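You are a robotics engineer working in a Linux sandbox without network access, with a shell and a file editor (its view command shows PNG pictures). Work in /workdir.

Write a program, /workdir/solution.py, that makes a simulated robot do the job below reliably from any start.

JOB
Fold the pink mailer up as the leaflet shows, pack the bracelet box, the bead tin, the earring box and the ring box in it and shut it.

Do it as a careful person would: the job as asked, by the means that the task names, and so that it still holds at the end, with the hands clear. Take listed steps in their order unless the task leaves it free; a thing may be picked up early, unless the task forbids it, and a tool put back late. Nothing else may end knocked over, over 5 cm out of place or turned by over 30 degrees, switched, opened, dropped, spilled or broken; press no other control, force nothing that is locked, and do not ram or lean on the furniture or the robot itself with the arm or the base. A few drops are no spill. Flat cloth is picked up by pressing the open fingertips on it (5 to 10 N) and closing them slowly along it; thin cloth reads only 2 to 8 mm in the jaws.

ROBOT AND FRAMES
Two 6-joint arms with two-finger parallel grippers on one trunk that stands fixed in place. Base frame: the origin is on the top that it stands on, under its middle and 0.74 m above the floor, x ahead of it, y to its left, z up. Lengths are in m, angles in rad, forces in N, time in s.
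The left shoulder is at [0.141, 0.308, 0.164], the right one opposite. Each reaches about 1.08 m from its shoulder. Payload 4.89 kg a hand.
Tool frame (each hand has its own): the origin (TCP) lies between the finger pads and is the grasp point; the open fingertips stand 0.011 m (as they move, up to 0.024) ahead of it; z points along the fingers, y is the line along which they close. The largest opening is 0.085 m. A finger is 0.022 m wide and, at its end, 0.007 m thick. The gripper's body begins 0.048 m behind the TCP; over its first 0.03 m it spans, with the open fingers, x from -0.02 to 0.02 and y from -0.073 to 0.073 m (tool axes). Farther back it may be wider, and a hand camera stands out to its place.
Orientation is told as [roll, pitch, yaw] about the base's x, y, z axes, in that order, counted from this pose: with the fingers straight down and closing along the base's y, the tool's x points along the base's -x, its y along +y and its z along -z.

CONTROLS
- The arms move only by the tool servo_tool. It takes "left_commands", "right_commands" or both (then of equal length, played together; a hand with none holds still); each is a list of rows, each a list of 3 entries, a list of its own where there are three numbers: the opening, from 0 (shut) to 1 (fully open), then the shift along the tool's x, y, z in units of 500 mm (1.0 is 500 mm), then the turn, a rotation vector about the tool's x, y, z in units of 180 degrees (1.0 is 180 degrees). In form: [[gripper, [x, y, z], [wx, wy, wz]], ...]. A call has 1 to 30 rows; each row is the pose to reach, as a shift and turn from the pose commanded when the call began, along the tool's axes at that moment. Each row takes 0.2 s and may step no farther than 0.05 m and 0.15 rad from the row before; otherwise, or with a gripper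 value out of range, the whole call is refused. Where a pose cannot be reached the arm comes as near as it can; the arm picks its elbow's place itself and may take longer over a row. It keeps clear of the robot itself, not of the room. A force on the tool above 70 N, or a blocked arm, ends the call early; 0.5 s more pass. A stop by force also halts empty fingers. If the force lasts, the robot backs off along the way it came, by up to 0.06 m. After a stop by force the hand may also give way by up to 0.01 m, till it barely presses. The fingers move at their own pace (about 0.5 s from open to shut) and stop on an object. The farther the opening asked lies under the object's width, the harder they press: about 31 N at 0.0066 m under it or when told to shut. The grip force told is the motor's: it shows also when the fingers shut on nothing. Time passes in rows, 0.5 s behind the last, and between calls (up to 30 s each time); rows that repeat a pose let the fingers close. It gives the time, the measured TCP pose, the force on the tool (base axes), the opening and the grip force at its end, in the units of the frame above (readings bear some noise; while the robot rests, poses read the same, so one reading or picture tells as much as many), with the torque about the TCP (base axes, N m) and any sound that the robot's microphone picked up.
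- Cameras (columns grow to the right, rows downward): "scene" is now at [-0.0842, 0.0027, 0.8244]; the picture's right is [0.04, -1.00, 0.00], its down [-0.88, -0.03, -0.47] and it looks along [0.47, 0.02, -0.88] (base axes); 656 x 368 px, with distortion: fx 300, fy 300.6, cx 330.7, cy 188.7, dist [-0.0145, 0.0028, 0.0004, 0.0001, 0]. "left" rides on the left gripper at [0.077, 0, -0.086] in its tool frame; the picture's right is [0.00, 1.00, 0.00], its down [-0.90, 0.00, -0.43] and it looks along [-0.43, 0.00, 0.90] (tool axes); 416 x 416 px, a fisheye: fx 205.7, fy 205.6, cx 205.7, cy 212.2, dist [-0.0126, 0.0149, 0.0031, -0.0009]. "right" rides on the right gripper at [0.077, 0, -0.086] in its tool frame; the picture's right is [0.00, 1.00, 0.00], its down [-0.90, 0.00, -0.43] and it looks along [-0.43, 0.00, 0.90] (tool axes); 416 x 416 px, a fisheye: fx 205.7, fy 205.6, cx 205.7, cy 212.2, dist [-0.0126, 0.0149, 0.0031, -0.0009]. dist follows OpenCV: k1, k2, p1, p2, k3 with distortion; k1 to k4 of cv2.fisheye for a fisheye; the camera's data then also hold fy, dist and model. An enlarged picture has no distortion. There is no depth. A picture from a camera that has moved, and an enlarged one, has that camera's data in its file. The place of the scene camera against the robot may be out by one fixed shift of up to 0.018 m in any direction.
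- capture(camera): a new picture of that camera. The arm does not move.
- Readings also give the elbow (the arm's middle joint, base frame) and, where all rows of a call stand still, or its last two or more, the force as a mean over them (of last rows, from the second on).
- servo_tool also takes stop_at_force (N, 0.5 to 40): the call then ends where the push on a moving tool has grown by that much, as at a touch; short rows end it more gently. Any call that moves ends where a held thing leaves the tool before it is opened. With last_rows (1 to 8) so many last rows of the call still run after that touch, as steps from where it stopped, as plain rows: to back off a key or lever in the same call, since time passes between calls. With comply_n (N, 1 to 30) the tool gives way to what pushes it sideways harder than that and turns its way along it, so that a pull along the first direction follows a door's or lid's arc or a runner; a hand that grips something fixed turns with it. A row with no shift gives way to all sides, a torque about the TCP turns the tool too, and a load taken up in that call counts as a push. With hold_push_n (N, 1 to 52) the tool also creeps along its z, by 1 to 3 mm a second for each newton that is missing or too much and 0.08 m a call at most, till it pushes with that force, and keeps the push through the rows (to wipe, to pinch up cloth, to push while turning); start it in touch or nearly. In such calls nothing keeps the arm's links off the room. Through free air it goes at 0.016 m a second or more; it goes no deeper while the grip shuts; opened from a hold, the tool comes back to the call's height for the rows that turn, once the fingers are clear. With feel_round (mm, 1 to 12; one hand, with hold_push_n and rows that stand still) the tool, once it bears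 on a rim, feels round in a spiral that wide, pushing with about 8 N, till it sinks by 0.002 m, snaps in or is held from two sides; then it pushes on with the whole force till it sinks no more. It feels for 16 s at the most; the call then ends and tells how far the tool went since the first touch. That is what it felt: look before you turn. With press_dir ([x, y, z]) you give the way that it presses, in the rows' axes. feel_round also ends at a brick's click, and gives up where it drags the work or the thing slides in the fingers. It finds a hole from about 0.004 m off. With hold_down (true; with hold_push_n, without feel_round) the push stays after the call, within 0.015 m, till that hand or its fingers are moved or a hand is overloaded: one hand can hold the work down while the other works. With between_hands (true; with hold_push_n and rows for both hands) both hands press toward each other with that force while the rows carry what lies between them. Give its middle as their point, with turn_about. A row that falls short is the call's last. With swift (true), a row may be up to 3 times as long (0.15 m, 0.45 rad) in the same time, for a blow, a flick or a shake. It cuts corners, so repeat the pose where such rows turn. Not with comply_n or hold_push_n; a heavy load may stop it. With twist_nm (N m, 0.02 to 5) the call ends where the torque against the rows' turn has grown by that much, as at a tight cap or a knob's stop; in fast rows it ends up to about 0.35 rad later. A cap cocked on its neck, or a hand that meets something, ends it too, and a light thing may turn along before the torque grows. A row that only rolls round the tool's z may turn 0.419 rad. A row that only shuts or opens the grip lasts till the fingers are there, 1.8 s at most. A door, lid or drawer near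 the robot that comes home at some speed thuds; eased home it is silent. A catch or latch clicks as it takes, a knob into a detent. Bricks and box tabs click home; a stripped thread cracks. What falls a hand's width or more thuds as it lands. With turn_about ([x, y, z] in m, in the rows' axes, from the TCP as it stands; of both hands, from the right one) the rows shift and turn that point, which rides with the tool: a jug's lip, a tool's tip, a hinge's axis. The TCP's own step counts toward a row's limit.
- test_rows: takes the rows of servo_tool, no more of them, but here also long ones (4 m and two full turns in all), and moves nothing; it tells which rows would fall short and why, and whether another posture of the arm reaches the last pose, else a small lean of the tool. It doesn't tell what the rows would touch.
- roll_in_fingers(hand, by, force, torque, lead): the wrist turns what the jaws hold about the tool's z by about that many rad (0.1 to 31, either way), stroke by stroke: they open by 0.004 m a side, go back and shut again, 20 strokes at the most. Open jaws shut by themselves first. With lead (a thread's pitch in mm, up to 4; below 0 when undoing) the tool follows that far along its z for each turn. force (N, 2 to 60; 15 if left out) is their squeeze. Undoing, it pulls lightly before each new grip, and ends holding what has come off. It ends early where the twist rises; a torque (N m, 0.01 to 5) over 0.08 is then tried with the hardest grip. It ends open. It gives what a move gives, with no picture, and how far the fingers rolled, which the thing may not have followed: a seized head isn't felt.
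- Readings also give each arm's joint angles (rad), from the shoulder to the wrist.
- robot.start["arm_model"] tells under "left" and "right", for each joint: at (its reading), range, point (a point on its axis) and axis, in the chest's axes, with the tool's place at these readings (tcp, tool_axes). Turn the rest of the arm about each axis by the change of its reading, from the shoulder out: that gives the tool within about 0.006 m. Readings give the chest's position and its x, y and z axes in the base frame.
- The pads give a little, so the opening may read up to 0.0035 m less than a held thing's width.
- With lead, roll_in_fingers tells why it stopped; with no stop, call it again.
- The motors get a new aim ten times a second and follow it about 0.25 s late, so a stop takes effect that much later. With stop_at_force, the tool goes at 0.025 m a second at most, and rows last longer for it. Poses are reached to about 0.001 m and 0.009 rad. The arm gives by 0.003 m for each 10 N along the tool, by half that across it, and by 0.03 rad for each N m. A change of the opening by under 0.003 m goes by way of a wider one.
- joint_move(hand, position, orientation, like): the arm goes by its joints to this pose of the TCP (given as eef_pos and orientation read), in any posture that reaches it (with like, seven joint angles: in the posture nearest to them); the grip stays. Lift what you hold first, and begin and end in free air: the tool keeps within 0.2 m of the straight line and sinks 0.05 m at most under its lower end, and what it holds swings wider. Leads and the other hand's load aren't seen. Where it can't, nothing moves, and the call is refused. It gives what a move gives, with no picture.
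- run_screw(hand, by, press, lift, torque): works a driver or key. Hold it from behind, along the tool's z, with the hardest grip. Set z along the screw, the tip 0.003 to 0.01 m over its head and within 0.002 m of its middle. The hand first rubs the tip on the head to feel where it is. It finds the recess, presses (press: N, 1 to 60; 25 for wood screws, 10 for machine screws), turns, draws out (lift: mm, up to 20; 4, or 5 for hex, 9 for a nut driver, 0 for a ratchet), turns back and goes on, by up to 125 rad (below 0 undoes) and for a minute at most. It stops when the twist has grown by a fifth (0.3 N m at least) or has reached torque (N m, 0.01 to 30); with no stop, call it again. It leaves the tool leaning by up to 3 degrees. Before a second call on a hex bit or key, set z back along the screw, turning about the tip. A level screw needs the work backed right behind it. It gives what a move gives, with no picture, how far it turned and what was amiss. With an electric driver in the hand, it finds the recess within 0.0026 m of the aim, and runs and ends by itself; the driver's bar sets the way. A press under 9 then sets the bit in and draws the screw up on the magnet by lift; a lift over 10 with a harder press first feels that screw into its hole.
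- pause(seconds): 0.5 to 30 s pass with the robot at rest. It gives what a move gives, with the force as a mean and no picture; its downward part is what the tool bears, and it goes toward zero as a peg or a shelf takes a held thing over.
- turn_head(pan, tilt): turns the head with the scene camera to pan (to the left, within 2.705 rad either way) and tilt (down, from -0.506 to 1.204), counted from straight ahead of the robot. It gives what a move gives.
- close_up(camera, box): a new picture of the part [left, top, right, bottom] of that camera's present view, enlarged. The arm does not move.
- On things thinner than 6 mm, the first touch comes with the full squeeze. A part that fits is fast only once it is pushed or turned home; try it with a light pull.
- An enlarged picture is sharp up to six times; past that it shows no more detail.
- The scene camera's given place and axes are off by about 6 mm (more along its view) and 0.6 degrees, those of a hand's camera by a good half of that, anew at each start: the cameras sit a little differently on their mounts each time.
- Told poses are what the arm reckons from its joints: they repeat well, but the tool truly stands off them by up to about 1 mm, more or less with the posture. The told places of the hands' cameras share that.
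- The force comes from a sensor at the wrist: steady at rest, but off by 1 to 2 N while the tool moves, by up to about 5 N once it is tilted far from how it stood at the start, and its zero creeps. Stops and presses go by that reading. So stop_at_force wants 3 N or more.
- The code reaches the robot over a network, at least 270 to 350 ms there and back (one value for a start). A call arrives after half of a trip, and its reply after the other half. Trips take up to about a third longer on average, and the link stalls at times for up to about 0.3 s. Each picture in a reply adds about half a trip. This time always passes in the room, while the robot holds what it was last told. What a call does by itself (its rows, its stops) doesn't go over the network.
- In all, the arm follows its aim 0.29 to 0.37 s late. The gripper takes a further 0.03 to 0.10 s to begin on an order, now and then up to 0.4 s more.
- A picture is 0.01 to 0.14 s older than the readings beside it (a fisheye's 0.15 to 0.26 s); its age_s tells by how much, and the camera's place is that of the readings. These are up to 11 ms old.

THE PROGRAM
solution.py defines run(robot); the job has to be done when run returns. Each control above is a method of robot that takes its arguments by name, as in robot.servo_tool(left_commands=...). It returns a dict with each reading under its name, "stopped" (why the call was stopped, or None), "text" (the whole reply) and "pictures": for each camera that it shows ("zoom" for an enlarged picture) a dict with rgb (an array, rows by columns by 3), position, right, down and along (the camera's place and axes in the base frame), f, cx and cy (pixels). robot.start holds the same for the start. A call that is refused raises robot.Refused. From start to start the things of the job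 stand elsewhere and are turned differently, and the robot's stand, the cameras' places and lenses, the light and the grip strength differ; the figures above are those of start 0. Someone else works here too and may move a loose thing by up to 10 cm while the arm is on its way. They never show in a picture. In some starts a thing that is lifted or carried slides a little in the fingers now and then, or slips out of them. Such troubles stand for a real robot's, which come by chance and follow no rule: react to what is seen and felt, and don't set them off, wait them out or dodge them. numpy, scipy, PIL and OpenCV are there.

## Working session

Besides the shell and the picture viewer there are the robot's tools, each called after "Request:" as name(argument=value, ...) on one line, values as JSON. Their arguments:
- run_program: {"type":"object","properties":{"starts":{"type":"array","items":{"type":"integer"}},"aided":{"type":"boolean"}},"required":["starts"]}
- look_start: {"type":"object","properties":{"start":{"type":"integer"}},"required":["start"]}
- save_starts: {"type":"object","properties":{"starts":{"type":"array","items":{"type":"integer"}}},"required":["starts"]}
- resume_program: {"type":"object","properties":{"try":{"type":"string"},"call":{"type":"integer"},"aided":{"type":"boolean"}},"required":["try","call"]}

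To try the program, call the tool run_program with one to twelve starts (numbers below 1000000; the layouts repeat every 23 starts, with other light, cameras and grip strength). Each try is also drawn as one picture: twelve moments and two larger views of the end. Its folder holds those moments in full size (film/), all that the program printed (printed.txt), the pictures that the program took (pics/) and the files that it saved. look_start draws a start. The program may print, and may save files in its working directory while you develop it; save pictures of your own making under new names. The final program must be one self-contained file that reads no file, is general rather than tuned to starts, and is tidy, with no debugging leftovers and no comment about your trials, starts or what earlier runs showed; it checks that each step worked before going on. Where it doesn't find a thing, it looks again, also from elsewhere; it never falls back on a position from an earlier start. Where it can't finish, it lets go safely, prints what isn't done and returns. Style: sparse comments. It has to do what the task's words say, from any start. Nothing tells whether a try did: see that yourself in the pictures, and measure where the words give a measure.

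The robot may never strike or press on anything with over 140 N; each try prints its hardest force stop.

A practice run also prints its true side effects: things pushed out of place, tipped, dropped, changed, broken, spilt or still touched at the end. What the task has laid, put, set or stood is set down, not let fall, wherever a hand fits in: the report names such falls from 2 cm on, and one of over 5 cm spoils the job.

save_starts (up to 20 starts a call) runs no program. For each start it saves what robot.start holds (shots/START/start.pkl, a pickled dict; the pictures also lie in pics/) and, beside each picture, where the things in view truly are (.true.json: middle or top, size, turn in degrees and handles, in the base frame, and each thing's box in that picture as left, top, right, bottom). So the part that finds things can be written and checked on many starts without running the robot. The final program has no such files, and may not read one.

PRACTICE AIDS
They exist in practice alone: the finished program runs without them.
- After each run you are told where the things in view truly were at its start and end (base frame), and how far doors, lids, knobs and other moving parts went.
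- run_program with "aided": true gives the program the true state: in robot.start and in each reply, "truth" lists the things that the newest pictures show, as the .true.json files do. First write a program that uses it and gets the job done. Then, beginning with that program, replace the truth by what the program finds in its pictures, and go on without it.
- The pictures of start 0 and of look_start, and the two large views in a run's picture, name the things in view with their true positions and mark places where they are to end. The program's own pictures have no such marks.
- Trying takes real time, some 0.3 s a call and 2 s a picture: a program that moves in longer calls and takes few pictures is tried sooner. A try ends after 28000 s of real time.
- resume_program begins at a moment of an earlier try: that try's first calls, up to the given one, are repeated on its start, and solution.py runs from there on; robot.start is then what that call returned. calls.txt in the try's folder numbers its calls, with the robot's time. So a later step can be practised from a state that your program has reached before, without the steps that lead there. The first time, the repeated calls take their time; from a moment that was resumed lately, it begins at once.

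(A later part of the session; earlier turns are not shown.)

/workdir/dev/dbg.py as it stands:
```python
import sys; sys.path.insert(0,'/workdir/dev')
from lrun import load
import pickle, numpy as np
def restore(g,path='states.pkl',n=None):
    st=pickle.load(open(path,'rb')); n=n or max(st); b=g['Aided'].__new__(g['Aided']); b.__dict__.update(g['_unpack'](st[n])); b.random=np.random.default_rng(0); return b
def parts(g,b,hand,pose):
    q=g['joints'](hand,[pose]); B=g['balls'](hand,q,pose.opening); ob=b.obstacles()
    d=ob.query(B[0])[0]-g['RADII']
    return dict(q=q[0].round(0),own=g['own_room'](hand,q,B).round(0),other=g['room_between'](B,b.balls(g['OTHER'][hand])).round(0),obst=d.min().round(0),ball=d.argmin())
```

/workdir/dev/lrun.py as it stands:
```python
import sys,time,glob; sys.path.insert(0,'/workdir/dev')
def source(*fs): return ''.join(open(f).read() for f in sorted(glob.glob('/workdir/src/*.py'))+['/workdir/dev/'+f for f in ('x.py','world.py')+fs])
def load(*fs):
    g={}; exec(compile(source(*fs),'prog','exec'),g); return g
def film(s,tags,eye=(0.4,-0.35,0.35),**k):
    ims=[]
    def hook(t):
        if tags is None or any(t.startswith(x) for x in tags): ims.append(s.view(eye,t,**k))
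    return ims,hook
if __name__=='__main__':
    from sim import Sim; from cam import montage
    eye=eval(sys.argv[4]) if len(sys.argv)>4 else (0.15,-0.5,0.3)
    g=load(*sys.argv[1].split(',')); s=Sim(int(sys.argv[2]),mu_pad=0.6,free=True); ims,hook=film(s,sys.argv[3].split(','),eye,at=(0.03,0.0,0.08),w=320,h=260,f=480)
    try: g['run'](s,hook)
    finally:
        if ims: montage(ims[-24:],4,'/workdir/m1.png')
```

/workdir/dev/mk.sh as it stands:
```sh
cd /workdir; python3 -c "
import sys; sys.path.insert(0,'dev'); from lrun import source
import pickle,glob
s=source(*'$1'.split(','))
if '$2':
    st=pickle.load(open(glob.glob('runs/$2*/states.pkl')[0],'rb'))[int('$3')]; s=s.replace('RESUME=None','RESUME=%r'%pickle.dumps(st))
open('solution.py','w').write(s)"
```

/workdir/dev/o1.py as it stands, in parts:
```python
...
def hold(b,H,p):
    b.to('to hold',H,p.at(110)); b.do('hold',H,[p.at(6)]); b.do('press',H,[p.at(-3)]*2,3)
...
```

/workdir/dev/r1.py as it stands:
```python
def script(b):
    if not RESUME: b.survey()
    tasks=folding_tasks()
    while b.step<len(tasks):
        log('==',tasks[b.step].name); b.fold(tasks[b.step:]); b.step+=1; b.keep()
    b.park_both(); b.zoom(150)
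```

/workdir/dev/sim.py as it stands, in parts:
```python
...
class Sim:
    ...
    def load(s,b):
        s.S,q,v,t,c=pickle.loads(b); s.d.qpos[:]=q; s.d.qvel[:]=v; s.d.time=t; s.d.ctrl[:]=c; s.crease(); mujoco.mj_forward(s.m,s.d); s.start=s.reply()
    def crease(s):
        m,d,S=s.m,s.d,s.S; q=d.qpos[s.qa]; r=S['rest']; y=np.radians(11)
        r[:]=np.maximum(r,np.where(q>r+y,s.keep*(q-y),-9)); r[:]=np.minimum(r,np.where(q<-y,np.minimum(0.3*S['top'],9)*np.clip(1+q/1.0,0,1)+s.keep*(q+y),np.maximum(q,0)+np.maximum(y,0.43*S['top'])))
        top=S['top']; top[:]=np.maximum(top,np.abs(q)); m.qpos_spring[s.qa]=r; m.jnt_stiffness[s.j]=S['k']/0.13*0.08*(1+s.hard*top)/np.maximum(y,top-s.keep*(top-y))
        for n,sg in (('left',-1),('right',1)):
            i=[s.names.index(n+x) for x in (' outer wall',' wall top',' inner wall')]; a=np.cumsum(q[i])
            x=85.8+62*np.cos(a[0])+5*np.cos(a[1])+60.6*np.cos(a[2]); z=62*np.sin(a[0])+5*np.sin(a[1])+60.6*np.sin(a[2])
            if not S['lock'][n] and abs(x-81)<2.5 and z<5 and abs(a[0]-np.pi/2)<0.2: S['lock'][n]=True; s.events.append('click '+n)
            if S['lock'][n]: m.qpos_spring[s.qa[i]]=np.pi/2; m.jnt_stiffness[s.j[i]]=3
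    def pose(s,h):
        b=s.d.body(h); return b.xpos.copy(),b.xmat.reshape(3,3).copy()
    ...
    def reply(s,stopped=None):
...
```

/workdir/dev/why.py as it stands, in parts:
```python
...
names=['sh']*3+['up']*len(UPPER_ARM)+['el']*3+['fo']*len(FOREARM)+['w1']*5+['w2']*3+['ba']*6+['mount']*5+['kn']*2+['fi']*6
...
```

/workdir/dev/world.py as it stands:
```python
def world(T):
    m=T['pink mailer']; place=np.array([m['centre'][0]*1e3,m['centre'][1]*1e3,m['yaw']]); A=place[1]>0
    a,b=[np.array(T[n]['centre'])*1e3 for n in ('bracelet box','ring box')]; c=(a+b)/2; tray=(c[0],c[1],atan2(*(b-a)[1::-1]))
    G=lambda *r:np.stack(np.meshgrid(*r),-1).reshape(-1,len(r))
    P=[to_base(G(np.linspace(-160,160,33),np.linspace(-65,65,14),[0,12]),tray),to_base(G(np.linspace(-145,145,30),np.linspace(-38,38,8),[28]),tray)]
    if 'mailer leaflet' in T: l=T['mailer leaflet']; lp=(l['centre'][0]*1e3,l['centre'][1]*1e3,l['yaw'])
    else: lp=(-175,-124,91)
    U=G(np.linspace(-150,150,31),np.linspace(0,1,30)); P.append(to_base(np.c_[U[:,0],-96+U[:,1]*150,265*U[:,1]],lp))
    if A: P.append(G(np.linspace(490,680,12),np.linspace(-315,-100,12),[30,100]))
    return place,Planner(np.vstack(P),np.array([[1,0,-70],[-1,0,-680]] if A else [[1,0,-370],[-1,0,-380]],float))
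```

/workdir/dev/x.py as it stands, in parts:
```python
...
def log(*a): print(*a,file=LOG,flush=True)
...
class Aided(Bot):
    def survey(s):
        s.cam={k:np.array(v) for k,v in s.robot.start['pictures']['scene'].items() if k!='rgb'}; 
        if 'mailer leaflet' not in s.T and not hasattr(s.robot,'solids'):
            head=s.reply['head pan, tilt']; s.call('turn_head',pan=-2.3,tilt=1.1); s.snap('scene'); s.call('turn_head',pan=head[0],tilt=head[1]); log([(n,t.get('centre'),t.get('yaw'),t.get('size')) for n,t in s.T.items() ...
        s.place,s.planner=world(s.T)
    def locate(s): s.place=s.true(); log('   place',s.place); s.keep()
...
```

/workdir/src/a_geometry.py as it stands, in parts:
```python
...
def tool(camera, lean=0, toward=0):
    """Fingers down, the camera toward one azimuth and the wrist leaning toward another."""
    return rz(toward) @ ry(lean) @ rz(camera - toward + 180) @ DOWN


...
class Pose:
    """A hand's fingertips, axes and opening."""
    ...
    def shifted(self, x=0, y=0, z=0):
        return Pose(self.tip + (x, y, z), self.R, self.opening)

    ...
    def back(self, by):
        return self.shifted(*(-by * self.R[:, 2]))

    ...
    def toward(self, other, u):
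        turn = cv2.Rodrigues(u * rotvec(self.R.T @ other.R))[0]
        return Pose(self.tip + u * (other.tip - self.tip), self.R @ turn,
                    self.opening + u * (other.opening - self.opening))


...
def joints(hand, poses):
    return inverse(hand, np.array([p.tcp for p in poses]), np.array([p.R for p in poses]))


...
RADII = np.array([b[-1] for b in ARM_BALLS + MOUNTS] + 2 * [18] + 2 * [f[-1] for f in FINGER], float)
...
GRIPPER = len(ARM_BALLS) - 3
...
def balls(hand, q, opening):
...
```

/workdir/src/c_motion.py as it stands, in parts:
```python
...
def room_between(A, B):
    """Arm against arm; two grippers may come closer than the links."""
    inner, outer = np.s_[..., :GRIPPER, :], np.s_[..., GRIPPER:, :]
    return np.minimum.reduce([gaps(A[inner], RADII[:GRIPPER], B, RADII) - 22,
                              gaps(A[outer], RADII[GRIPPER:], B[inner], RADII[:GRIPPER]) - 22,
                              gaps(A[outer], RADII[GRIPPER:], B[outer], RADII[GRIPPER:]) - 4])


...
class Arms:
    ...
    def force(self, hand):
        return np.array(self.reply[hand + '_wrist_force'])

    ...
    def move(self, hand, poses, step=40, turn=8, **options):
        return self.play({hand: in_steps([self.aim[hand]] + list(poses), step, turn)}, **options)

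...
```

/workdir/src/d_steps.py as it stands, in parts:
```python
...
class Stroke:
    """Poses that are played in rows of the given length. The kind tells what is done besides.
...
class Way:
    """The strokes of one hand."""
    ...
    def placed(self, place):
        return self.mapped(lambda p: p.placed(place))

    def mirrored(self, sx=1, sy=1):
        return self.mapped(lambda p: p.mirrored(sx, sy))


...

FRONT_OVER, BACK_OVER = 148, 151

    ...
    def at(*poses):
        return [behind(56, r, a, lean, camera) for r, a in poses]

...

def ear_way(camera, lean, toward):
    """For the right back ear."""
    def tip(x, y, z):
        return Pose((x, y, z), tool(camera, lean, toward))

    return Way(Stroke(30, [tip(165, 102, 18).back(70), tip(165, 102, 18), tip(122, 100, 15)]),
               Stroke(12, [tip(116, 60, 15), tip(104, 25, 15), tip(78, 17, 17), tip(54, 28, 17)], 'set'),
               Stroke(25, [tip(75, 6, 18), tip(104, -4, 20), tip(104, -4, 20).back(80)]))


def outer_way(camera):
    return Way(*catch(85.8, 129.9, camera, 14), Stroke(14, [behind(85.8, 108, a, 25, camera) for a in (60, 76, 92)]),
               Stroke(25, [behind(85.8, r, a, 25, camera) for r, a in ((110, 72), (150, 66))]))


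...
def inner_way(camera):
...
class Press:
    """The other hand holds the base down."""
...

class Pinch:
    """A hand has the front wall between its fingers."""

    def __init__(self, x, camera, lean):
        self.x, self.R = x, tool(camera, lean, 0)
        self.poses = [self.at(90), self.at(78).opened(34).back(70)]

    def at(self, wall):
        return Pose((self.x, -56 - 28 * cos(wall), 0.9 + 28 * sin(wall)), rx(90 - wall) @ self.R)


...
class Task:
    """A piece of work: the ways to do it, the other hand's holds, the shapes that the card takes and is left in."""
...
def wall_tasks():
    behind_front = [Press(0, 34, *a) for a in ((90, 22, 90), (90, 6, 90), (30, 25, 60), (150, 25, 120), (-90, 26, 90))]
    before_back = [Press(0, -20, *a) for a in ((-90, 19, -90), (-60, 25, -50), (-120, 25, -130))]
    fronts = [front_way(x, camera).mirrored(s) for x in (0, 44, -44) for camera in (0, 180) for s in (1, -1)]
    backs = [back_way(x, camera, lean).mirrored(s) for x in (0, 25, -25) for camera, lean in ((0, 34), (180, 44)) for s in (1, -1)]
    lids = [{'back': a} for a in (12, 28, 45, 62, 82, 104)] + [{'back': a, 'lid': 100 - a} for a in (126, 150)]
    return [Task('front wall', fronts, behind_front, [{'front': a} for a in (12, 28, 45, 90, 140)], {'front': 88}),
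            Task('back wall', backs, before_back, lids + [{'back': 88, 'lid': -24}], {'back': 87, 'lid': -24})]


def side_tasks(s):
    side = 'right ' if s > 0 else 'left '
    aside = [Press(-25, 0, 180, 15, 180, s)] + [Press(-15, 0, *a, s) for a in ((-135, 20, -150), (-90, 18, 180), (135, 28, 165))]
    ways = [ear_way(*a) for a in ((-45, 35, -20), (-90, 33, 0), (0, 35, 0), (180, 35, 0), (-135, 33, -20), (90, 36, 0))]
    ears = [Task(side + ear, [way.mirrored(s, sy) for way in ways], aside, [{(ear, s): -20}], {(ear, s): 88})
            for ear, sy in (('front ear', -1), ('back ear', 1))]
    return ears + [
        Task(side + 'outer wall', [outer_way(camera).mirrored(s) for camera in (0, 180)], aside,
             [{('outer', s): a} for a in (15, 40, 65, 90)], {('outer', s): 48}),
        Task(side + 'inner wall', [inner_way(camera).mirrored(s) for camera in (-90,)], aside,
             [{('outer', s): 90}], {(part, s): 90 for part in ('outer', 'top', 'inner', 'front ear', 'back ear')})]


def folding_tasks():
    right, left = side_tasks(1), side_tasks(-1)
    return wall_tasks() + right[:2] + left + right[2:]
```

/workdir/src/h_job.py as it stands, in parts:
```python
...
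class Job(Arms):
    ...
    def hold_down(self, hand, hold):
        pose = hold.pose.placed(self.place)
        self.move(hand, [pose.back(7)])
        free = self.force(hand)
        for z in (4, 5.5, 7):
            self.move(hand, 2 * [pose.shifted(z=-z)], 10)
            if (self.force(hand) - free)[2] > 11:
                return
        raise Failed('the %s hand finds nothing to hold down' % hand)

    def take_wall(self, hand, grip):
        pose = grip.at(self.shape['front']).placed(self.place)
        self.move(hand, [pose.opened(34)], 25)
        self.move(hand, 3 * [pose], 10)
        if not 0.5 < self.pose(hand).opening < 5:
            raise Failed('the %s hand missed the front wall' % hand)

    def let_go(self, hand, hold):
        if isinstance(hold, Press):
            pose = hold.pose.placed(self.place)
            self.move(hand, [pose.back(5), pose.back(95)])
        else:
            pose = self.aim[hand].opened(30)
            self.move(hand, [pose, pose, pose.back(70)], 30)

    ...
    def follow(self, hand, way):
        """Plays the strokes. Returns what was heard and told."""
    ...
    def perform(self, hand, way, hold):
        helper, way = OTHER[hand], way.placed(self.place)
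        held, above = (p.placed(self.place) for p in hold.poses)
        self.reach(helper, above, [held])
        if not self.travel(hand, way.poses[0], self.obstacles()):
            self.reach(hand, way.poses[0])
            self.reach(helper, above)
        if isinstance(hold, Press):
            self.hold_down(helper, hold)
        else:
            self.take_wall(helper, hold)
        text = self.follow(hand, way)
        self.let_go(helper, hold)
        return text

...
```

```bash
cd /workdir; python3 - <<'E'
p='/workdir/dev/sim.py'; s=open(p).read()
s=s.replace("m.qpos_spring[s.qa]=r; m.jnt_stiffness[s.j]=S['k']/0.13*0.08*(1+s.hard*top)/np.maximum(y,top-s.keep*(top-y))","band=np.minimum(0.148,0.3*np.abs(r)); m.qpos_spring[s.qa]=r-np.sign(r)*band; m.jnt_stiffness[s.j]=S['k']/0.13*0.08*(1+s.hard*top)/np.maximum(y,top-s.keep*(top-y)+2*band); m.dof_frictionloss[m.jnt_dofadr[s.j]]=np.maximum(m.jnt_stiffness[s.j]*band,S['k']*0.02)")
open(p,'w').write(s)
p='/workdir/src/d_steps.py'; s=open(p).read()
a=s.index('def ear_way'); b=s.index('def outer_way')
s=s[:a]+'''def ear_way(camera, first, last):
    """For the right back ear. The hand leans one way at first, to pass the wing, and another at last."""
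    a, b = (Pose((0, 0, 0), tool(camera, *lean)) for lean in (first, last))

    def tip(x, y, u=0):
        return a.toward(b, u).shifted(x, y, 15)

    over = tip(54, 28, 1) if abs(camera) == 90 else tip(55, 28, 1)
    return Way(Stroke(30, [tip(160, 88).back(60), tip(160, 88), tip(126, 86)]),
               Stroke(12, [tip(119, 55), tip(104, 25, 0.4), tip(78, 17, 0.8), over], 'set'),
               Stroke(20, [tip(70, 26, 1).back(25), tip(70, 26, 1).back(90)]))


'''+s[b:]
a=s.index('class Pinch'); 
s=s[:a]+'''class Brace:
    """The other hand stands on two ears and draws them together, which sets both walls upright."""

    def __init__(self, camera, lean, side):
        R = tool(camera, lean, 0)
        self.wide, self.pose = Pose((85, 0, 61.5), R, 85).mirrored(side), Pose((85, 0, 56), R, 44).mirrored(side)
        self.poses = [self.pose, self.wide.back(55)]


'''+s[a:]
s=s.replace("Press(0, -20, *a) for a in ((-90, 19, -90), (-60, 25, -50), (-120, 25, -130))]","Press(0, y, -90, lean, toward) for y, lean, toward in ((-11, 20, -90), (-8, 24, -60), (-8, 24, -120))]")
s=s.replace("BACK_OVER = 148, 151","BACK_OVER = 148, 149").replace("'lid': -24","'lid': -32").replace("{'back': 87, 'lid'","{'back': 80, 'lid'")
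a=s.index('def side_tasks')
s=s[:a]+'''def side_tasks(s):
    side = 'right ' if s > 0 else 'left '
    aside = [Pinch(-45 * s, camera, -22 * s) for camera in (0, 180)] + [Pinch(-30 * s, camera, 0) for camera in (0, 180)]
    aside += [Press(-25, -3, 180, 15, 180, s), Press(-15, 0, -135, 20, -150, s)]
    backs = [ear_way(*a).mirrored(s) for a in ((-45, (38, 0), (25, -50)), (-90, (48, 0), (18, -40)))]
    fronts = [ear_way(camera, (lean, 0), (lean, 0)).mirrored(s, -1) for lean in (18, 32) for camera in (90, -90)]
    rolls = [inner_way(camera).mirrored(s) for camera in (-90,)]
    rolled = {(part, s): 90 for part in ('outer', 'top', 'inner', 'front ear', 'back ear')}
    return [Task(side + 'back ear', backs, aside, [{('back ear', s): -20}], {('back ear', s): 87}),
            Task(side + 'front ear', fronts, aside, [{('front ear', s): -20}], {('front ear', s): 87}),
            Task(side + 'outer wall', [outer_way(camera).mirrored(s) for camera in (0, 180)], aside,
                 [{('outer', s): a} for a in (15, 40, 65, 90)], {('outer', s): 48}),
            Task(side + 'inner wall', rolls, [Brace(0, lean, -s) for lean in (0, 12)] if s < 0 else aside,
                 [{('outer', s): 90}], {**rolled, 'front': 90, 'back': 90})]


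def folding_tasks():
    right, left = side_tasks(1), side_tasks(-1)
    return wall_tasks() + right[:3] + left + right[3:]
'''
open(p,'w').write(s)
p='/workdir/src/h_job.py'; s=open(p).read()
s=s.replace('''    def take_wall(''','''    def brace(self, hand, hold):
        self.move(hand, [hold.wide.placed(self.place).shifted(z=6)], 25)
        self.move(hand, [hold.wide.placed(self.place)] + 2 * [hold.pose.placed(self.place)], 3)

    def take_wall(''')
s=s.replace('''            self.move(hand, [pose.back(5), pose.back(95)])
        else:''','''            self.move(hand, [pose.back(5), pose.back(95)])
        elif isinstance(hold, Brace):
            self.move(hand, [self.aim[hand].back(8), self.aim[hand].back(60)])
        else:''')
s=s.replace('''            self.hold_down(helper, hold)
        else:''','''            self.hold_down(helper, hold)
        elif isinstance(hold, Brace):
            self.brace(helper, hold)
        else:''')
s=s.replace("self.move(hand, [pose.back(7)])\n        free = self.force(hand)","free = self.force(hand)\n        self.move(hand, [pose.back(7)])")
open(p,'w').write(s)
E
cat > dev/r4.py <<'E'
import os
def script(b):
    b.survey(); T=folding_tasks(); K=eval(os.environ.get('K','{}'))
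    def go(t,w,h):
        log('==',t.name); way=t.ways[w].placed(b.place); hold=t.holds[h]
        for hand,p in (('left',hold.poses[1].placed(b.place)),('right',way.poses[0])): b.move(hand,[b.aim[hand].at(400),p.at(400),p])
        {Press:b.hold_down,Brace:b.brace,Pinch:b.take_wall}[type(hold)]('left',hold); b.follow('right',way); b.let_go('left',hold); b.shape.update(t.after); b.locate()
        for hand,y in (('left',500),('right',-500)): b.move(hand,[b.aim[hand].at(400),Pose((400,y,400),tool(180))])
    for i,t in enumerate(T): go(t,*K.get(i,(0,0)))
E
dev/py dev/lrun.py r4.py 12 follow,brace "(0.1,-0.5,0.3)"; grep -v -E "feel_|go |take_wall|hold_down|place" log.txt | cut -c1-170 | tail -n +9
```

```text
35 follow t82/19 [-0 0 1 0] bw=5 l=8 tf=4 | r[  0.6 287.7  35.9] F[0.1 2.7 0.3] w51
36 follow t85/19 [-0 0 1 0] bw=30 l=21 | r[  0.6 219.6 148.8] F[ 0.   0.3 -0.3] w51
37 follow t87/20 [-0 0 1 0] bw=57 | r[ -0.  132.  197.2] F[ 0.   0.4 -0.3] w51
38 follow t89/20 [-0 0 1 0] bw=87 | r[  0.   23.3 199.1] F[ 0.   0.5 -0.1] w51
39 follow t92/21 [-0 0 1 0] bw=104 l=6 tf=0 | r[ 0.  54.4 41.1] F[-0.   1.4  1.5] w51
40 follow t93/21 [-0 -0 1 0] bw=146 lbe=-5 l=-57 rbe=-5 | r[ 0.  15.6 28.5] F[0.2 9.3 5.6] w51
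    > touch left box/lid
42 follow t97/22 [-0 -0 1 0] bw=81 lbe=-0 l=-17 rbe=-0 | r[  0.  191.4  55.5] F[ 0.  0. -0.] w51
    > touch left box/lid
    > touch left box/lid, lid/right box
== right back ear
51 follow t129/27 [0 -0 1 -0]  | r[126.  86.  15.] F[-0.  0. -0.] w0
52 follow t132/27 [0 0 1 0] bw=63 rbe=143 | r[55.1 27.9 15.1] F[ 0.6 -0.3  0.4] w0
    > touch right back ear/right back
54 follow t135/28 [1 -0 1 -0] bw=67 rbe=83 | r[94.4 -3.1 96.6] F[ 0. -0.  0.] w0
== right front ear
63 follow t168/33 [1 0 1 0]  | r[126. -86.  15.] F[ 0. -0.  0.] w0
64 follow t172/34 [1 -0 1 -0] rfe=160 | r[ 54.  -27.9  15.2] F[-0.1  1.2  0.9] w0
    > touch right front ear/right heel, right front ear/right inner, right front ear/right outer
66 follow t175/35 [1 0 1 0] rfe=96 | r[ 97.8 -26.  100.6] F[ 0.  0. -0.] w0
    > touch right front ear/right inner
    > touch right back/right front ear, right front ear/right inner
== right outer wall
75 follow t207/40 [1 0 1 -0]  | r[214.3   0.6   5. ] F[ 0.  0. -0.] w51
84 follow t219/42 [1 -0 1 0] riw=6 row=17 rwt=7 | r[209.   -0.5  33.9] F[ 0.9  0.3 -0.1] w51
85 follow t221/42 [1 0 1 0] row=45 | r[171.1  -0.6  73.3] F[ 0.4  0.1 -0.1] w51
86 follow t224/43 [1 -0 1 0] rbe=89 row=90 | r[ 90.6   0.  103.6] F[0.5 0.2 0.2] w51
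87 follow t225/43 [2 -0 1 0] bw=66 rbe=84 riw=-0 row=36 rwt=-0 | r[155.3   0.  132.6] F[ 0.  0. -0.] w51
== left back ear
96 follow t256/47 [-0 0 1 0] row=33 | r[-126.   86.   15.] F[ 0.  0. -0.] w0
97 follow t259/48 [0 0 1 -0] bw=63 lbe=143 | r[-55.1  27.9  15.1] F[-0.6 -0.4  0.3] w0
    > touch left back ear/right back
99 follow t262/49 [-0 -0 1 0] bw=68 lbe=84 | r[-94.4  -3.1  96.6] F[-0. -0. -0.] w0
== left front ear
109 follow t294/53 [0 0 1 0]  | r[-126.  -86.   15.] F[-0. -0. -0.] w0
110 follow t298/54 [0 -0 1 0] bw=70 lfe=160 | r[-54.1 -27.9  15. ] F[-0.6  0.9 -0. ] w0
    > touch left front ear/right heel, left front ear/right inner, left front ear/right outer
112 follow t301/54 [0 -0 1 0] bw=68 lfe=96 | r[-97.8 -26.  100.6] F[-0.  0. -0.] w0
    > touch left front ear/right inner
    > touch left front ear/right back, left front ear/right inner
== left outer wall
121 follow t331/58 [-0 0 1 0]  | r[-214.3    0.6    5. ] F[-0.  0. -0.] w51
131 follow t344/61 [-0 -0 1 0] bw=68 liw=6 low=18 lwt=6 | r[-208.1   -0.5   33.9] F[-0.8  0.2 -0.1] w51
132 follow t346/61 [-0 -0 1 0] low=44 | r[-170.3   -0.6   73.4] F[-0.5  0.2 -0.1] w51
133 follow t348/62 [0 -0 1 0] bw=65 lbe=89 low=89 | r[-89.8   0.  103.6] F[-0.6  0.2  0.2] w51
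134 follow t350/62 [-0 0 1 0] bw=68 lbe=85 liw=-0 low=35 lwt=-0 | r[-154.4    0.   132.6] F[-0.  0. -0.] w51
== left inner wall
141 brace t376/65 [10 28 1 14]  | l[85.  -0.  67.5] F[ 0. -0.  0.] w85
142 brace t380/66 [11 30 1 15] fw=85 | l[84.9  0.6 57.8] F[-1.   2.6  6.2] w44
143 follow t382/66 [11 30 1 15] liw=1 low=43 lwt=2 | r[-187.7    0.    47.5] F[-0.2  0.   0. ] w50
    > touch left inner wall/right back
144 follow t384/66 [10 25 4 18]2 liw=3 low=80 lwt=4 rfe=98 | r[-117.8   -0.    81.5] F[-0.6 -0.1 -0. ] w50
    > touch left inner wall/right back
145 follow t386/67 [9 20 1 21] lbe=97 liw=20 low=91 lwt=53 rfe=93 | r[-69.5  -0.   63.7] F[-1.9 -0.2  1.9] w42
    > touch left inner wall/right back
146 follow t387/67 [9 20 1 21] lbe=88 liw=83 low=88 | r[-69.3   0.   46.3] F[0.7 0.3 3.5] w36
147 follow t389/67 [9 20 1 21] lfe=89 liw=122 lwt=47 | r[-74.    0.2  34.6] F[2.5 1.  2.5] w25
148 follow t391/68 [0 16 1 18] fw=86 lbe=90 liw=137 low=90 lwt=43 rfe=81 | r[-83.3   0.6  32.6] F[-1.5  3.7 10.6] w11
149 follow t392/68 [-22 5 40 17]23 liw=117 lwt=41 row=29 | r[-83.4   0.2  99.8] F[-0.1  0.9 -0.9] w26
== right inner wall
    > touch base/left outer
    > touch base/left outer
FAILED the left hand missed the front wall
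```

```bash
cd /workdir; cat > /tmp/b.py <<'E'
from dbg import *
g=load('r1.py'); exec('\n'.join('%s=g["%s"]'%(n,n) for n in 'balls joints RADII room_between own_room Pose'.split()))
from why import names
for run in ('025_start3','024_start13'):
    st=pickle.load(open(f'runs/{run}/states.pkl','rb')); b=restore(g,f'runs/{run}/states.pkl')
    B=[balls(h,joints(h,[b.pose(h)]),b.pose(h).opening)[0] for h in ('left','right')]
    d=np.linalg.norm(B[0][:,None]-B[1][None],axis=-1)-RADII[:,None]-RADII
    for k in np.argsort(d.ravel())[:4]: i,j=np.unravel_index(k,d.shape); print(run,names[i],i,names[j],j,d[i,j].round())
    print([joints(h,[b.pose(h)]).round() for h in ('left','right')],[np.degrees(b.reply[h+'_joint angles']).round() for h in ('left','right')])
E
dev/py /tmp/b.py; tail -5 runs/025_start3/log.txt; tail -3 runs/025_start3/calls.txt | cut -c1-600
```

```text
025_start3 sh 2 kn 41 28.0
025_start3 up 3 mount 35 33.0
025_start3 up 4 mount 35 35.0
025_start3 sh 2 mount 39 42.0
[array([[-47., -24., 109.,  85.,  90., -35.]]), array([[ 62.,  21., 105., 124.,  65., -64.]])] [array([-47., -24.,   0., 109.,  85.,  90., -35.]), array([ 62.,  21.,   0., 105., 124.,  65., -64.])]
024_start13 fi 47 w1 21 30.0
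024_start13 fi 45 w1 21 30.0
024_start13 fi 45 w1 22 31.0
024_start13 fi 46 w1 21 33.0
[array([[ -2., -12.,  93.,  80.,  90.,  -2.]]), array([[ 60.,  53.,  45.,  83.,  93., 164.]])] [array([ -2., -12.,   0.,  93.,  80.,  90.,  -2.]), array([ 60.,  53.,   0.,  45.,  83.,  93., 164.])]
9 travel t22/34 [0 0 1 0]  | l[-519.4  281.4  329.5] F[0.  0.  0.3] w85
10 travel t25/37 [0 0 1 0]  | r[19.8 68.7 91.4] F[-0.5 -0.9 -0.7] w0
11 travel t32/50 [0 0 1 0]  | l[-321.6  375.9  331.6] F[-0.6 -0.4  0.4] w85
    > left hand out of reach, approached as far as the arm can: row 5 (row 5: the arm would meet the other arm; short by 0.01 m and 0.017 rad)
FAILED a move fell short: out of reach
9 22.5 s servo_tool
10 25.1 s servo_tool
11 32.1 s servo_tool
```

```bash
cd /workdir; python3 - <<'E'
p='/workdir/src/d_steps.py'; s=open(p).read()
s=s.replace("def ear_way(camera, first, last):","def ear_way(camera, first, last, end):")
s=s.replace("    over = tip(54, 28, 1) if abs(camera) == 90 else tip(55, 28, 1)\n","").replace("tip(78, 17, 0.8), over]","tip(78, 17, 0.8), tip(54, end, 1)]")
s=s.replace("ear_way(*a).mirrored(s) for a in ((-45","ear_way(*a, 28).mirrored(s) for a in ((-45").replace("(lean, 0), (lean, 0)).mirrored","(lean, 0), (lean, 0), 23).mirrored")
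open(p,'w').write(s)
p='/workdir/src/c_motion.py'; s=open(p).read()
s=s.replace("B, RADII) - 22,","B, RADII) - 32,").replace("RADII[:GRIPPER]) - 22,","RADII[:GRIPPER]) - 32,")
open(p,'w').write(s)
E
(dev/py dev/plan.py 14 2 > /tmp/p1.txt 2>&1 &  dev/py dev/plan.py 12 4 > /tmp/p2.txt 2>&1; wait) ; cat /tmp/p1.txt /tmp/p2.txt
```

```text
14 [ 221 -121   57] fw:l03(25)
    carry l 12->[221 -61 -33] bw:l00(16) rbe:r03(15) rfe:l23(25) row:l02(8)
    carry l 6->[ 281 -121  -83] lbe:l02(25) lfe:l12(18) low:l02(18) liw:l00(10) riw:r00(5) 36s
2 [ 246 -152   81] fw:l02(25)
    carry l 7->[ 286 -232   21] bw:l01(8) rbe:l13(8) rfe:l03(8)
    carry l 4->[ 226 -172   41] row:l02(20)
    carry r 12->[ 286 -172  -69] lbe:l02(16) lfe:l12(10) low:l02(16) liw:l00(16) riw:r05(15) 42s
12 [ 247 -132   93] fw:l02(25)
    carry r 16->[227 -92 -37] bw:l02(10) rbe:r03(11) rfe:r23(21) row:l00(11)
    carry l 5->[ 287 -152  -77] lbe:l02(22) lfe:l12(18) low:l02(22) liw:l00(17) riw:r00(22) 39s
4 [ 216 -151   66] fw:l92(24)
    carry r 13->[196 -91 -44] bw:l02(10) rbe:r13(8) rfe:r03(15) row:l12(18)
    carry l 5->[ 276 -171  -74] lbe:l02(25) lfe:l12(6) low:l02(25) liw:l00(22) riw:r00(18) 37s
```

```bash
cd /workdir; dev/mk.sh r1.py
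```

```text
(no output)
```

Request:
run_program(starts=[12,14], aided=true)

```text
start 12: the program ran to its end; ended at 494 s after 152 calls; force stops 0; side effects: order box front is still touched; order box left inner is still touched; picture: runs/026_start12/film.png
truly, at the start (base frame, m): pink mailer middle [0.247, -0.132, 0.001], turned 93.0 degrees; bracelet box middle [0.273, 0.222, 0.016], turned -104.0 degrees; pink mailer inside top [0.243, -0.133, 0.002], turned 93.0 degrees; bead tin middle [0.198, 0.238, 0.017], turned -107.0 degrees; earring box middle [0.12, 0.255, 0.017], turned -98.0 degrees; ring box middle [0.042, 0.273, 0.017], turned -106.0 degrees; pink mailer right front ear middle [0.327, -0.02, 0.001], turned to -0.0 degrees (shut 90.0, open 0.0); pink mailer front wall middle [0.334, -0.128, 0.001], turned to 0.0 degrees (shut 90.0, open 0.0); pink mailer right outer wall middle [0.242, -0.016, 0.001], turned to -0.0 degrees (shut 90.0, open 0.0); pink mailer right wall top middle [0.24, 0.018, 0.001], turned to 0.0 degrees (shut 90.0, open 0.0); pink mailer left front ear middle [0.338, -0.236, 0.001], turned to -0.0 degrees (shut 90.0, open 0.0); pink mailer right inner wall middle [0.239, 0.051, 0.001], turned to 0.0 degrees (shut 90.0, open 0.0); pink mailer left outer wall middle [0.253, -0.249, 0.001], turned to -0.0 degrees (shut 90.0, open 0.0); pink mailer right back ear middle [0.157, -0.028, 0.001], turned to 0.0 degrees (shut 90.0, open 0.0); pink mailer back wall middle [0.16, -0.137, 0.001], turned to -0.0 degrees (shut 90.0, open 0.0); pink mailer left wall top middle [0.255, -0.283, 0.001], turned to 0.0 degrees (shut 90.0, open 0.0)
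truly, at the end (base frame, m): pink mailer middle [0.276, -0.125, 0.001], turned -81.0 degrees; bracelet box middle [0.273, 0.222, 0.016], turned -104.0 degrees; pink mailer inside top [0.28, -0.125, 0.002], turned -81.0 degrees; bead tin middle [0.198, 0.238, 0.017], turned -107.0 degrees; earring box middle [0.12, 0.255, 0.017], turned -98.0 degrees; ring box middle [0.042, 0.273, 0.017], turned -106.0 degrees; pink mailer front wall middle [0.222, -0.134, 0.032], turned to 91.8 degrees (shut 90.0, open 0.0); pink mailer left inner wall middle [0.265, -0.056, 0.061], turned to 85.5 degrees (shut 90.0, open 0.0); pink mailer left front ear middle [0.233, -0.048, 0.03], turned to 89.2 degrees (shut 90.0, open 0.0); pink mailer left outer wall middle [0.261, -0.033, 0.031], turned to 75.4 degrees (shut 90.0, open 0.0); pink mailer left back ear middle [0.307, -0.057, 0.03], turned to 147.0 degrees (shut 90.0, open 0.0); pink mailer back wall middle [0.33, -0.116, 0.032], turned to 91.9 degrees (shut 90.0, open 0.0); pink mailer right front ear middle [0.26, -0.212, 0.03], turned to 90.9 degrees (shut 90.0, open 0.0); pink mailer right inner wall middle [0.303, -0.283, 0.064], turned to 1.0 degrees (shut 90.0, open 0.0); pink mailer lid middle [0.354, -0.112, 0.112], turned to -29.3 degrees (shut 90.0, open 0.0); pink mailer right back ear middle [0.32, -0.203, 0.03], turned to 88.5 degrees (shut 90.0, open 0.0)
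truly, parts that move: pink mailer right front ear turns from 90 (shut) to 0 (open) degrees: -0 at the start, -23.4 to 147.9 on the way, 90.9 at the end; pink mailer front wall turns from 90 (shut) to 0 (open) degrees: 0 at the start, 0 to 147.6 on the way, 91.8 at the end; pink mailer right outer wall turns from 90 (shut) to 0 (open) degrees: -0 at the start, -0 to 88.4 on the way, 39.8 at the end; pink mailer right wall top turns from 90 (shut) to 0 (open) degrees: 0 at the start, -0.1 to 10.7 on the way, 1 at the end; pink mailer left front ear turns from 90 (shut) to 0 (open) degrees: -0 at the start, -23.4 to 147.4 on the way, 89.2 at the end; pink mailer right inner wall turns from 90 (shut) to 0 (open) degrees: 0 at the start, -0.1 to 10.2 on the way, 1 at the end; pink mailer left outer wall turns from 90 (shut) to 0 (open) degrees: -0 at the start, -0.1 to 90.5 on the way, 75.4 at the end; pink mailer right back ear turns from 90 (shut) to 0 (open) degrees: 0 at the start, -14.3 to 147.2 on the way, 88.5 at the end

start 14: the program ran to its end; ended at 141 s after 45 calls; force stops 1, the hardest at 70 N; side effects: order box is still touched; order box back is still touched; order box lid is still touched; picture: runs/026_start14/film.png
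truly, at the start (base frame, m): pink mailer middle [0.221, -0.121, 0.001], turned 57.0 degrees; bracelet box middle [0.244, 0.267, 0.016], turned -96.0 degrees; pink mailer inside top [0.218, -0.119, 0.002], turned 57.0 degrees; bead tin middle [0.167, 0.272, 0.017], turned -99.0 degrees; earring box middle [0.088, 0.279, 0.017], turned -90.0 degrees; ring box middle [0.008, 0.285, 0.017], turned -98.0 degrees; pink mailer right inner wall middle [0.322, 0.032, 0.001], turned to 0.0 degrees (shut 90.0, open 0.0); pink mailer right wall top middle [0.304, 0.005, 0.001], turned to 0.0 degrees (shut 90.0, open 0.0); pink mailer right outer wall middle [0.286, -0.023, 0.001], turned to -0.0 degrees (shut 90.0, open 0.0); pink mailer right front ear middle [0.352, -0.077, 0.001], turned to -0.0 degrees (shut 90.0, open 0.0); pink mailer right back ear middle [0.209, 0.017, 0.001], turned to 0.0 degrees (shut 90.0, open 0.0); pink mailer front wall middle [0.294, -0.168, 0.001], turned to 0.0 degrees (shut 90.0, open 0.0); pink mailer right lid wing middle [0.131, 0.059, 0.001], turned to 0.0 degrees (shut 90.0, open 0.0); pink mailer back wall middle [0.148, -0.073, 0.001], turned to -0.0 degrees (shut 90.0, open 0.0); pink mailer lid middle [0.077, -0.026, 0.001], turned to -0.0 degrees (shut 90.0, open 0.0); order tray middle [0.123, 0.276, 0.006], turned -94.0 degrees
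truly, at the end (base frame, m): pink mailer middle [0.218, -0.065, 0.001], turned -33.0 degrees; bracelet box middle [0.244, 0.267, 0.016], turned -96.0 degrees; pink mailer inside top [0.22, -0.062, 0.002], turned -33.0 degrees; bead tin middle [0.167, 0.272, 0.017], turned -99.0 degrees; earring box middle [0.088, 0.279, 0.017], turned -90.0 degrees; ring box middle [0.008, 0.285, 0.017], turned -98.0 degrees; pink mailer back wall middle [0.236, -0.037, 0.022], turned to 137.8 degrees (shut 90.0, open 0.0); pink mailer front wall middle [0.187, -0.114, 0.032], turned to 86.4 degrees (shut 90.0, open 0.0); pink mailer lid middle [0.223, -0.058, 0.098], turned to -45.8 degrees (shut 90.0, open 0.0); pink mailer right back ear middle [0.328, -0.094, 0.022], turned to -2.7 degrees (shut 90.0, open 0.0); pink mailer left back ear middle [0.147, 0.023, 0.022], turned to -2.7 degrees (shut 90.0, open 0.0); pink mailer right lid wing middle [0.307, -0.113, 0.099], turned to 0.0 degrees (shut 90.0, open 0.0); pink mailer left lid wing middle [0.138, -0.003, 0.099], turned to 0.2 degrees (shut 90.0, open 0.0); pink mailer left front ear middle [0.095, -0.057, 0.03], turned to -7.3 degrees (shut 90.0, open 0.0); pink mailer right front ear middle [0.276, -0.175, 0.03], turned to -7.3 degrees (shut 90.0, open 0.0); pink mailer left outer wall middle [0.12, -0.001, 0.001], turned to 0.3 degrees (shut 90.0, open 0.0)
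truly, parts that move: pink mailer right inner wall turns from 90 (shut) to 0 (open) degrees: 0 at the start, 0 to 0 on the way, -0 at the end; pink mailer right wall top turns from 90 (shut) to 0 (open) degrees: 0 at the start, 0 to 0 on the way, -0 at the end; pink mailer right outer wall turns from 90 (shut) to 0 (open) degrees: -0 at the start, -0 to -0 on the way, 0 at the end; pink mailer right front ear turns from 90 (shut) to 0 (open) degrees: -0 at the start, -19.9 to -0 on the way, -7.3 at the end; pink mailer right back ear turns from 90 (shut) to 0 (open) degrees: 0 at the start, -3 to 0.1 on the way, -2.7 at the end; pink mailer front wall turns from 90 (shut) to 0 (open) degrees: 0 at the start, 0 to 146.4 on the way, 86.4 at the end; pink mailer right lid wing turns from 90 (shut) to 0 (open) degrees: 0 at the start, 0 to 0 on the way, 0 at the end; pink mailer back wall turns from 90 (shut) to 0 (open) degrees: -0 at the start, -0.1 to 137.9 on the way, 137.8 at the end
```

```bash
cd /workdir; for s in 12 14; do echo "=== $s"; cat runs/026_start$s/log.txt | grep -v -E "feel_edge|travel|feel_table|take_wall|place" | cut -c1-150 | tail -n +9; done
```

```text
=== 12
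18 let_go t45/66 [-0 -1 1 0]  | r[19.8 68.8 91.6] F[-0.1 -0.9  0.8] w0
== back wall
25 carry t99/157 [41 19 1 -130]  | r[-31.6  20.1  29.5] F[-0.4  0.6 -0.5] w2
26 let_go t101/160 [-1 -1 1 0]  | r[ 71.3 -59.2  93.8] F[-1.  -0.7 -0.9] w30
29 hold_down t111/171 [0 0 1 0]  | r[ -1.1 -10.5  11.8] F[-0.4 -0.6  1.5] w0
30 hold_down t112/174 [1 1 1 0]  | r[-0.4 -8.8  5.7] F[-1.7 -4.7 14.4] w0
31 follow t114/177 [1 1 1 0]  | l[ -1.5 283.6   4.6] F[-0.5 -0.1  0.1] w51
39 follow t127/198 [1 1 1 0] bw=6 l=8 tf=4 | l[ -0.8 287.   35.1] F[ 0.5  0.5 -1. ] w51
40 follow t130/205 [1 1 1 0] bw=35 l=14 | l[ -0.8 219.7 148. ] F[ 0.6  0.9 -1.6] w51
41 follow t132/209 [1 1 1 0] bw=63 l=12 | l[ -1.1 131.7 196.5] F[ 1.7  0.4 -2. ] w51
42 follow t135/213 [1 1 1 0] bw=95 l=10 | l[ -1.2  22.8 198.5] F[ 1.3  0.8 -0.7] w51
43 follow t137/219 [1 1 1 0] bw=106 l=1 | l[-0.7 53.8 40.8] F[ 1.   0.6 -0.5] w51
44 follow t139/223 [1 -6 1 0] bw=144 lbe=-12 l=-57 rbe=-12 | l[-0.9 15.1 27. ] F[1.6 7.6 3.3] w52
46 follow t152/241 [1 -6 1 0] bw=78 lbe=-0 l=-29 rbe=-0 tf=0 | l[ -1.2 190.8  54.7] F[ 1.3 -0.4  0. ] w51
47 let_go t154/243 [1 -6 1 0]  | r[-19.1 -42.   92.2] F[-0.5 -0.1  0.3] w0
== right back ear
56 follow t195/295 [0 0 1 0]  | r[126.3  85.8  15.1] F[-0.5 -0.  -0.7] w0
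57 follow t198/305 [0 0 1 0] bw=76 rbe=147 | r[54.3 27.9 15.1] F[-0.4 -1.6 -0.2] w0
59 follow t210/330 [0 0 1 0] bw=70 rbe=87 | r[94.  -3.6 96.6] F[-1.1 -0.8 -0.8] w0
60 let_go t213/332 [0 0 1 0]  | l[-31.5 -58.9  98.6] F[-0.9 -0.4 -0.3] w30
== right front ear
66 follow t234/352 [0 0 1 0]  | l[124.4 -85.9  14.2] F[-0.6 -1.   1.7] w0
67 follow t237/358 [0 0 1 0] rfe=148 | l[ 53.  -22.9  14.4] F[0.3 0.1 1. ] w0
69 follow t249/381 [0 0 1 0] rfe=88 | l[116.1 -25.9  90.5] F[-0.8 -0.4  2. ] w0
70 let_go t252/386 [0 0 1 0]  | r[-30.  -59.5  98.9] F[ 0.   0.3 -0.4] w30
== right outer wall
78 follow t277/419 [0 0 1 0]  | l[212.6   0.7   4.3] F[-0.6 -0.6  0.8] w51
86 follow t290/455 [0 0 1 0] riw=10 row=13 rwt=11 | l[208.7  -0.4  32.7] F[ 0.4 -0.3  0.7] w51
87 follow t292/461 [0 0 1 0] row=39 | l[170.6  -0.1  72.4] F[ 0.9 -0.3  1.6] w51
88 follow t295/467 [0 0 1 0] riw=6 row=88 rwt=6 | l[ 90.5   0.5 102.4] F[ 0.3 -0.4  1.2] w51
89 follow t296/471 [0 0 1 0] riw=1 row=41 rwt=1 | l[154.9   0.2 131.6] F[-0.9 -0.4  1.5] w51
90 let_go t299/474 [0 0 1 0]  | r[-71.  -60.   93.4] F[0.7 0.8 0. ] w30
== left back ear
97 carry t335/537 [72 4 1 -40]  | l[ 34.3 -38.9  28.4] F[-0.5 -0.5  0.9] w2
98 let_go t337/543 [0 0 1 0]  | l[ -0.7 -59.8  98.2] F[-0.6  0.  -0.2] w30
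104 follow t355/575 [0 0 1 0]  | l[-127.    85.6   14.4] F[ 0.8  0.5 -1.9] w0
105 follow t359/588 [0 0 1 0] bw=76 lbe=147 | l[-55.1  27.5  14.7] F[-0.9 -0.6 -1.1] w0
107 follow t371/626 [0 0 1 0] bw=70 lbe=87 | l[-96.   -3.8  95.8] F[ 0.2 -0.6 -1.5] w0
108 let_go t373/630 [0 0 1 0]  | r[ 30.9 -59.5  98.8] F[-0.2 -0.1 -0.4] w30
== left front ear
113 follow t386/655 [0 0 1 0]  | l[-127.4  -86.4   14.6] F[ 0.1 -0.  -1.3] w0
114 follow t389/664 [0 0 1 0] lfe=147 | l[-55.2 -23.3  14.2] F[-0.3  0.1 -0.5] w0
116 follow t401/702 [0 0 1 0] lfe=88 | l[-98.9 -27.   99.7] F[ 0.4 -0.3 -1.8] w0
117 let_go t404/706 [0 0 1 0]  | r[ 30.2 -59.7  98.9] F[ 0.2  0.1 -0.3] w30
== left outer wall
122 follow t414/723 [0 0 1 0]  | l[-214.9   -0.2    4.7] F[ 0.2 -0.   0.4] w52
131 follow t428/766 [0 0 1 0] liw=10 low=13 lwt=10 | l[-210.4   -1.    33.6] F[-1.3  0.3 -2.1] w52
132 follow t431/772 [0 0 1 0] low=39 | l[-172.6   -1.5   73.4] F[ 0.1  0.7 -1.7] w52
133 follow t433/781 [0 0 1 0] lbe=89 lfe=89 liw=6 low=88 lwt=6 | l[-91.9  -0.3 102.8] F[-0.3  1.1 -1.5] w52
134 follow t435/786 [0 0 1 0] lfe=88 liw=1 low=40 lwt=1 | l[-156.    -0.6  131.5] F[ 1.4  0.1 -1.9] w52
135 let_go t437/790 [0 0 1 0] lbe=87 | r[ 30.3 -59.4  99.4] F[ 0.1 -0.  -0.4] w30
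== left inner wall
138 brace t444/798 [0 0 1 0]  | r[85.   0.3 67.7] F[ 0.1 -0.2  0. ] w85
139 brace t448/809 [-0 7 1 0] bw=78 fw=92 | r[84.9 -0.4 58.6] F[ 0.5 -2.1  8.6] w45
140 follow t450/813 [-0 7 1 0] low=49 | l[-188.6   -0.2   47.6] F[ 0.3 -0.1 -0.9] w51
141 follow t453/819 [-0 7 1 0] lbe=89 lfe=89 liw=3 low=87 lwt=4 | l[-118.8   -0.5   81.1] F[ 0.3 -0.1 -1.1] w50
142 follow t455/825 [-0 7 1 0] lbe=96 liw=13 low=90 lwt=64 | l[-70.5  -0.5  63.1] F[-0.1  0.2  0.1] w42
143 follow t457/828 [-0 7 1 0] lfe=91 liw=58 lwt=58 | l[-70.2   0.   45.6] F[0.6 0.8 1.9] w37
145 follow t460/837 [-0 8 1 0] lbe=92 lfe=90 liw=95 lwt=50 rfe=90 | l[-74.1   0.7  35.2] F[ 0.9 -0.2  0.8] w25 r[85.2  0.1 58.8] F[ 1.3 -0.7  8.8] w45
    > stopped in row 3 (left hand): the held thing left the tool; the commanded pose is now the measured one
145 follow t460/837 [-0 8 1 0]  | l[-74.1   0.7  35.2] F[ 0.9 -0.2  0.8] w25 r[85.2  0.1 58.8] F[ 1.3 -0.7  8.8] w45
146 follow t463/843 [2 8 1 0] lbe=90 liw=124 lwt=56 rfe=93 | l[-82.4   0.4  32.9] F[ 3.5 -0.8  5.5] w6
147 follow t466/851 [1 8 1 0] liw=94 low=88 lwt=47 | l[-83.8   0.2 100.8] F[ 0.  -0.8  0.2] w25
148 let_go t467/854 [1 8 1 0] lbe=87 lfe=88 liw=68 low=51 lwt=32 rfe=88 | r[ 85.2  -1.2 115.4] F[-0.2  0.  -0.6] w44
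== right inner wall
FAILED the left hand missed the front wall
=== 14
19 let_go t48/71 [1 1 1 0]  | r[-20.5  68.4  91.9] F[-1.1  0.7 -1. ] w0
== back wall
24 carry t93/156 [50 33 1 -90]  | l[-5.9 32.6 29.1] F[-0.2 -1.3  0.4] w2
25 let_go t95/161 [0 0 1 0]  | l[ -0.2 -59.1  98.8] F[-0.   0.2 -0.5] w30
30 hold_down t112/178 [0 0 1 0]  | r[  0.4 -13.5  10.2] F[-0.6 -1.  -0.8] w0
31 hold_down t114/182 [0 1 1 0]  | r[  0.  -11.8   5.1] F[-1.6 -6.2 15.8] w0
32 follow t115/184 [0 1 1 0]  | l[ -0.5 283.4   4.9] F[ 0.2 -0.3 -0.2] w50
40 follow t128/207 [0 1 1 0] bw=5 l=8 tf=4 | l[  0.8 287.6  36.2] F[ 0.6  2.3 -1.1] w51
41 follow t131/215 [0 1 1 0] bw=36 l=13 | l[  0.6 219.5 148.6] F[ 0.3  0.1 -2. ] w50
42 follow t134/218 [0 1 1 0] bw=63 l=12 | l[ -0.2 132.2 197.3] F[ 0.3  0.5 -1.7] w51
43 follow t136/222 [0 1 1 0] bw=95 l=10 | l[ -0.1  22.8 199.2] F[ 0.3  0.9 -0.7] w51
44 follow t139/229 [0 1 1 0] bw=106 l=0 | l[-0.8 54.1 40.7] F[1.1 0.6 0.1] w51
45 follow t141/233 [0 -6 1 0] bw=138 lbe=-3 l=-46 rbe=-3 | l[ 1.1 20.3 31.1] F[0.4 0.3 2.1] w51
    > stopped in row 5 (right hand): the force on the tool passed its limit at 70 N (the readings are from after the stop); the commanded pose is now 
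FAILED a move fell short: stopped in row 5 (right hand): the force on the tool passed its limit at 70 N (the readings are from after the stop); the co
```

```bash
cd /workdir; ls runs/026_start14/film | head -20; python3 -c "
from PIL import Image
im=Image.open('runs/026_start14/film.png'); print(im.size)"; tail -3 runs/026_start14/log.txt | cut -c1-400; cat > /tmp/b.py <<'E'
import pickle,numpy as np
st=pickle.load(open('runs/026_start14/states.pkl','rb'))
for n in (44,45): print(st[n]['reply']['text'])
E
dev/py /tmp/b.py
```

```text
00_0s.png
01_8s.png
02_20s.png
03_26s.png
04_44s.png
05_80s.png
06_93s.png
07_100s.png
08_112s.png
09_118s.png
10_136s.png
11_141s.png
(1280, 1000)
45 follow t141/233 [0 -6 1 0] bw=138 lbe=-3 l=-46 rbe=-3 | l[ 1.1 20.3 31.1] F[0.4 0.3 2.1] w51
    > stopped in row 5 (right hand): the force on the tool passed its limit at 70 N (the readings are from after the stop); the commanded pose is now the measured one
FAILED a move fell short: stopped in row 5 (right hand): the force on the tool passed its limit at 70 N (the readings are from after the stop); the commanded pose is now the measured one
clock: 138.6
left_eef_pos: [0.2562, -0.0043, 0.058]
left_orientation: [0.0, -0.595, -2.148]
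left_wrist_force: [1.2, -0.1, 0.1]
left_ft_torque: [0.08, 0.17, -0.1]
left_grip_width: 0.0507
left_grasp_force: 0.2
left_joint angles: [0.524, 0.155, 0.0, 2.379, 2.496, 0.976, -1.637]
left_elbow: [0.113, 0.3811, 0.584]
right_eef_pos: [0.2109, -0.0762, 0.0277]
right_orientation: [-0.004, -0.351, 0.996]
right_wrist_force: [-4.0, -3.0, 15.2]
right_ft_torque: [0.01, -0.12, -0.02]
right_grip_width: 0.0
right_grasp_force: 22.1
right_joint angles: [0.733, 0.065, 0.0, 2.712, 3.117, 1.485, -0.248]
right_elbow: [0.076, -0.396, 0.588]
left joints allow a turn about the tool's z of: [1.396, -4.538]
chest position: [-0.0, 0.0001, 0.164]
chest axes: [[1.0, 0.0, 0.0001], [0.0, 1.0, 0.0], [-0.0001, 0.0, 1.0]]
head pan, tilt: [0.168, 1.166]
clock: 140.7
left_eef_pos: [0.2394, -0.0337, 0.0484]
left_orientation: [0.002, -0.598, -2.15]
left_wrist_force: [0.5, 0.0, 2.1]
left_ft_torque: [-0.12, 0.14, -0.03]
left_grip_width: 0.0507
left_grasp_force: 0.2
left_joint angles: [0.607, 0.222, 0.0, 2.36, 2.604, 0.972, -1.536]
left_elbow: [0.1333, 0.361, 0.5793]
right_eef_pos: [0.2105, -0.0766, 0.0281]
right_orientation: [-0.005, -0.356, 0.997]
right_wrist_force: [-0.6, -0.9, -0.2]
right_ft_torque: [0.18, -0.17, -0.05]
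right_grip_width: 0.0
right_grasp_force: 22.5
right_joint angles: [0.731, 0.065, 0.0, 2.717, 3.128, 1.484, -0.25]
right_elbow: [0.076, -0.396, 0.588]
left joints allow a turn about the tool's z of: [1.396, -4.538]
chest position: [-0.0001, 0.0, 0.164]
chest axes: [[1.0, -0.0001, 0.0], [0.0001, 1.0, 0.0], [0.0, 0.0, 1.0]]
head pan, tilt: [0.168, 1.166]
stops so far: 1, the hardest at 70 N
stopped in row 5 (right hand): the force on the tool passed its limit at 70 N (the readings are from after the stop); the commanded pose is now the measured one
```

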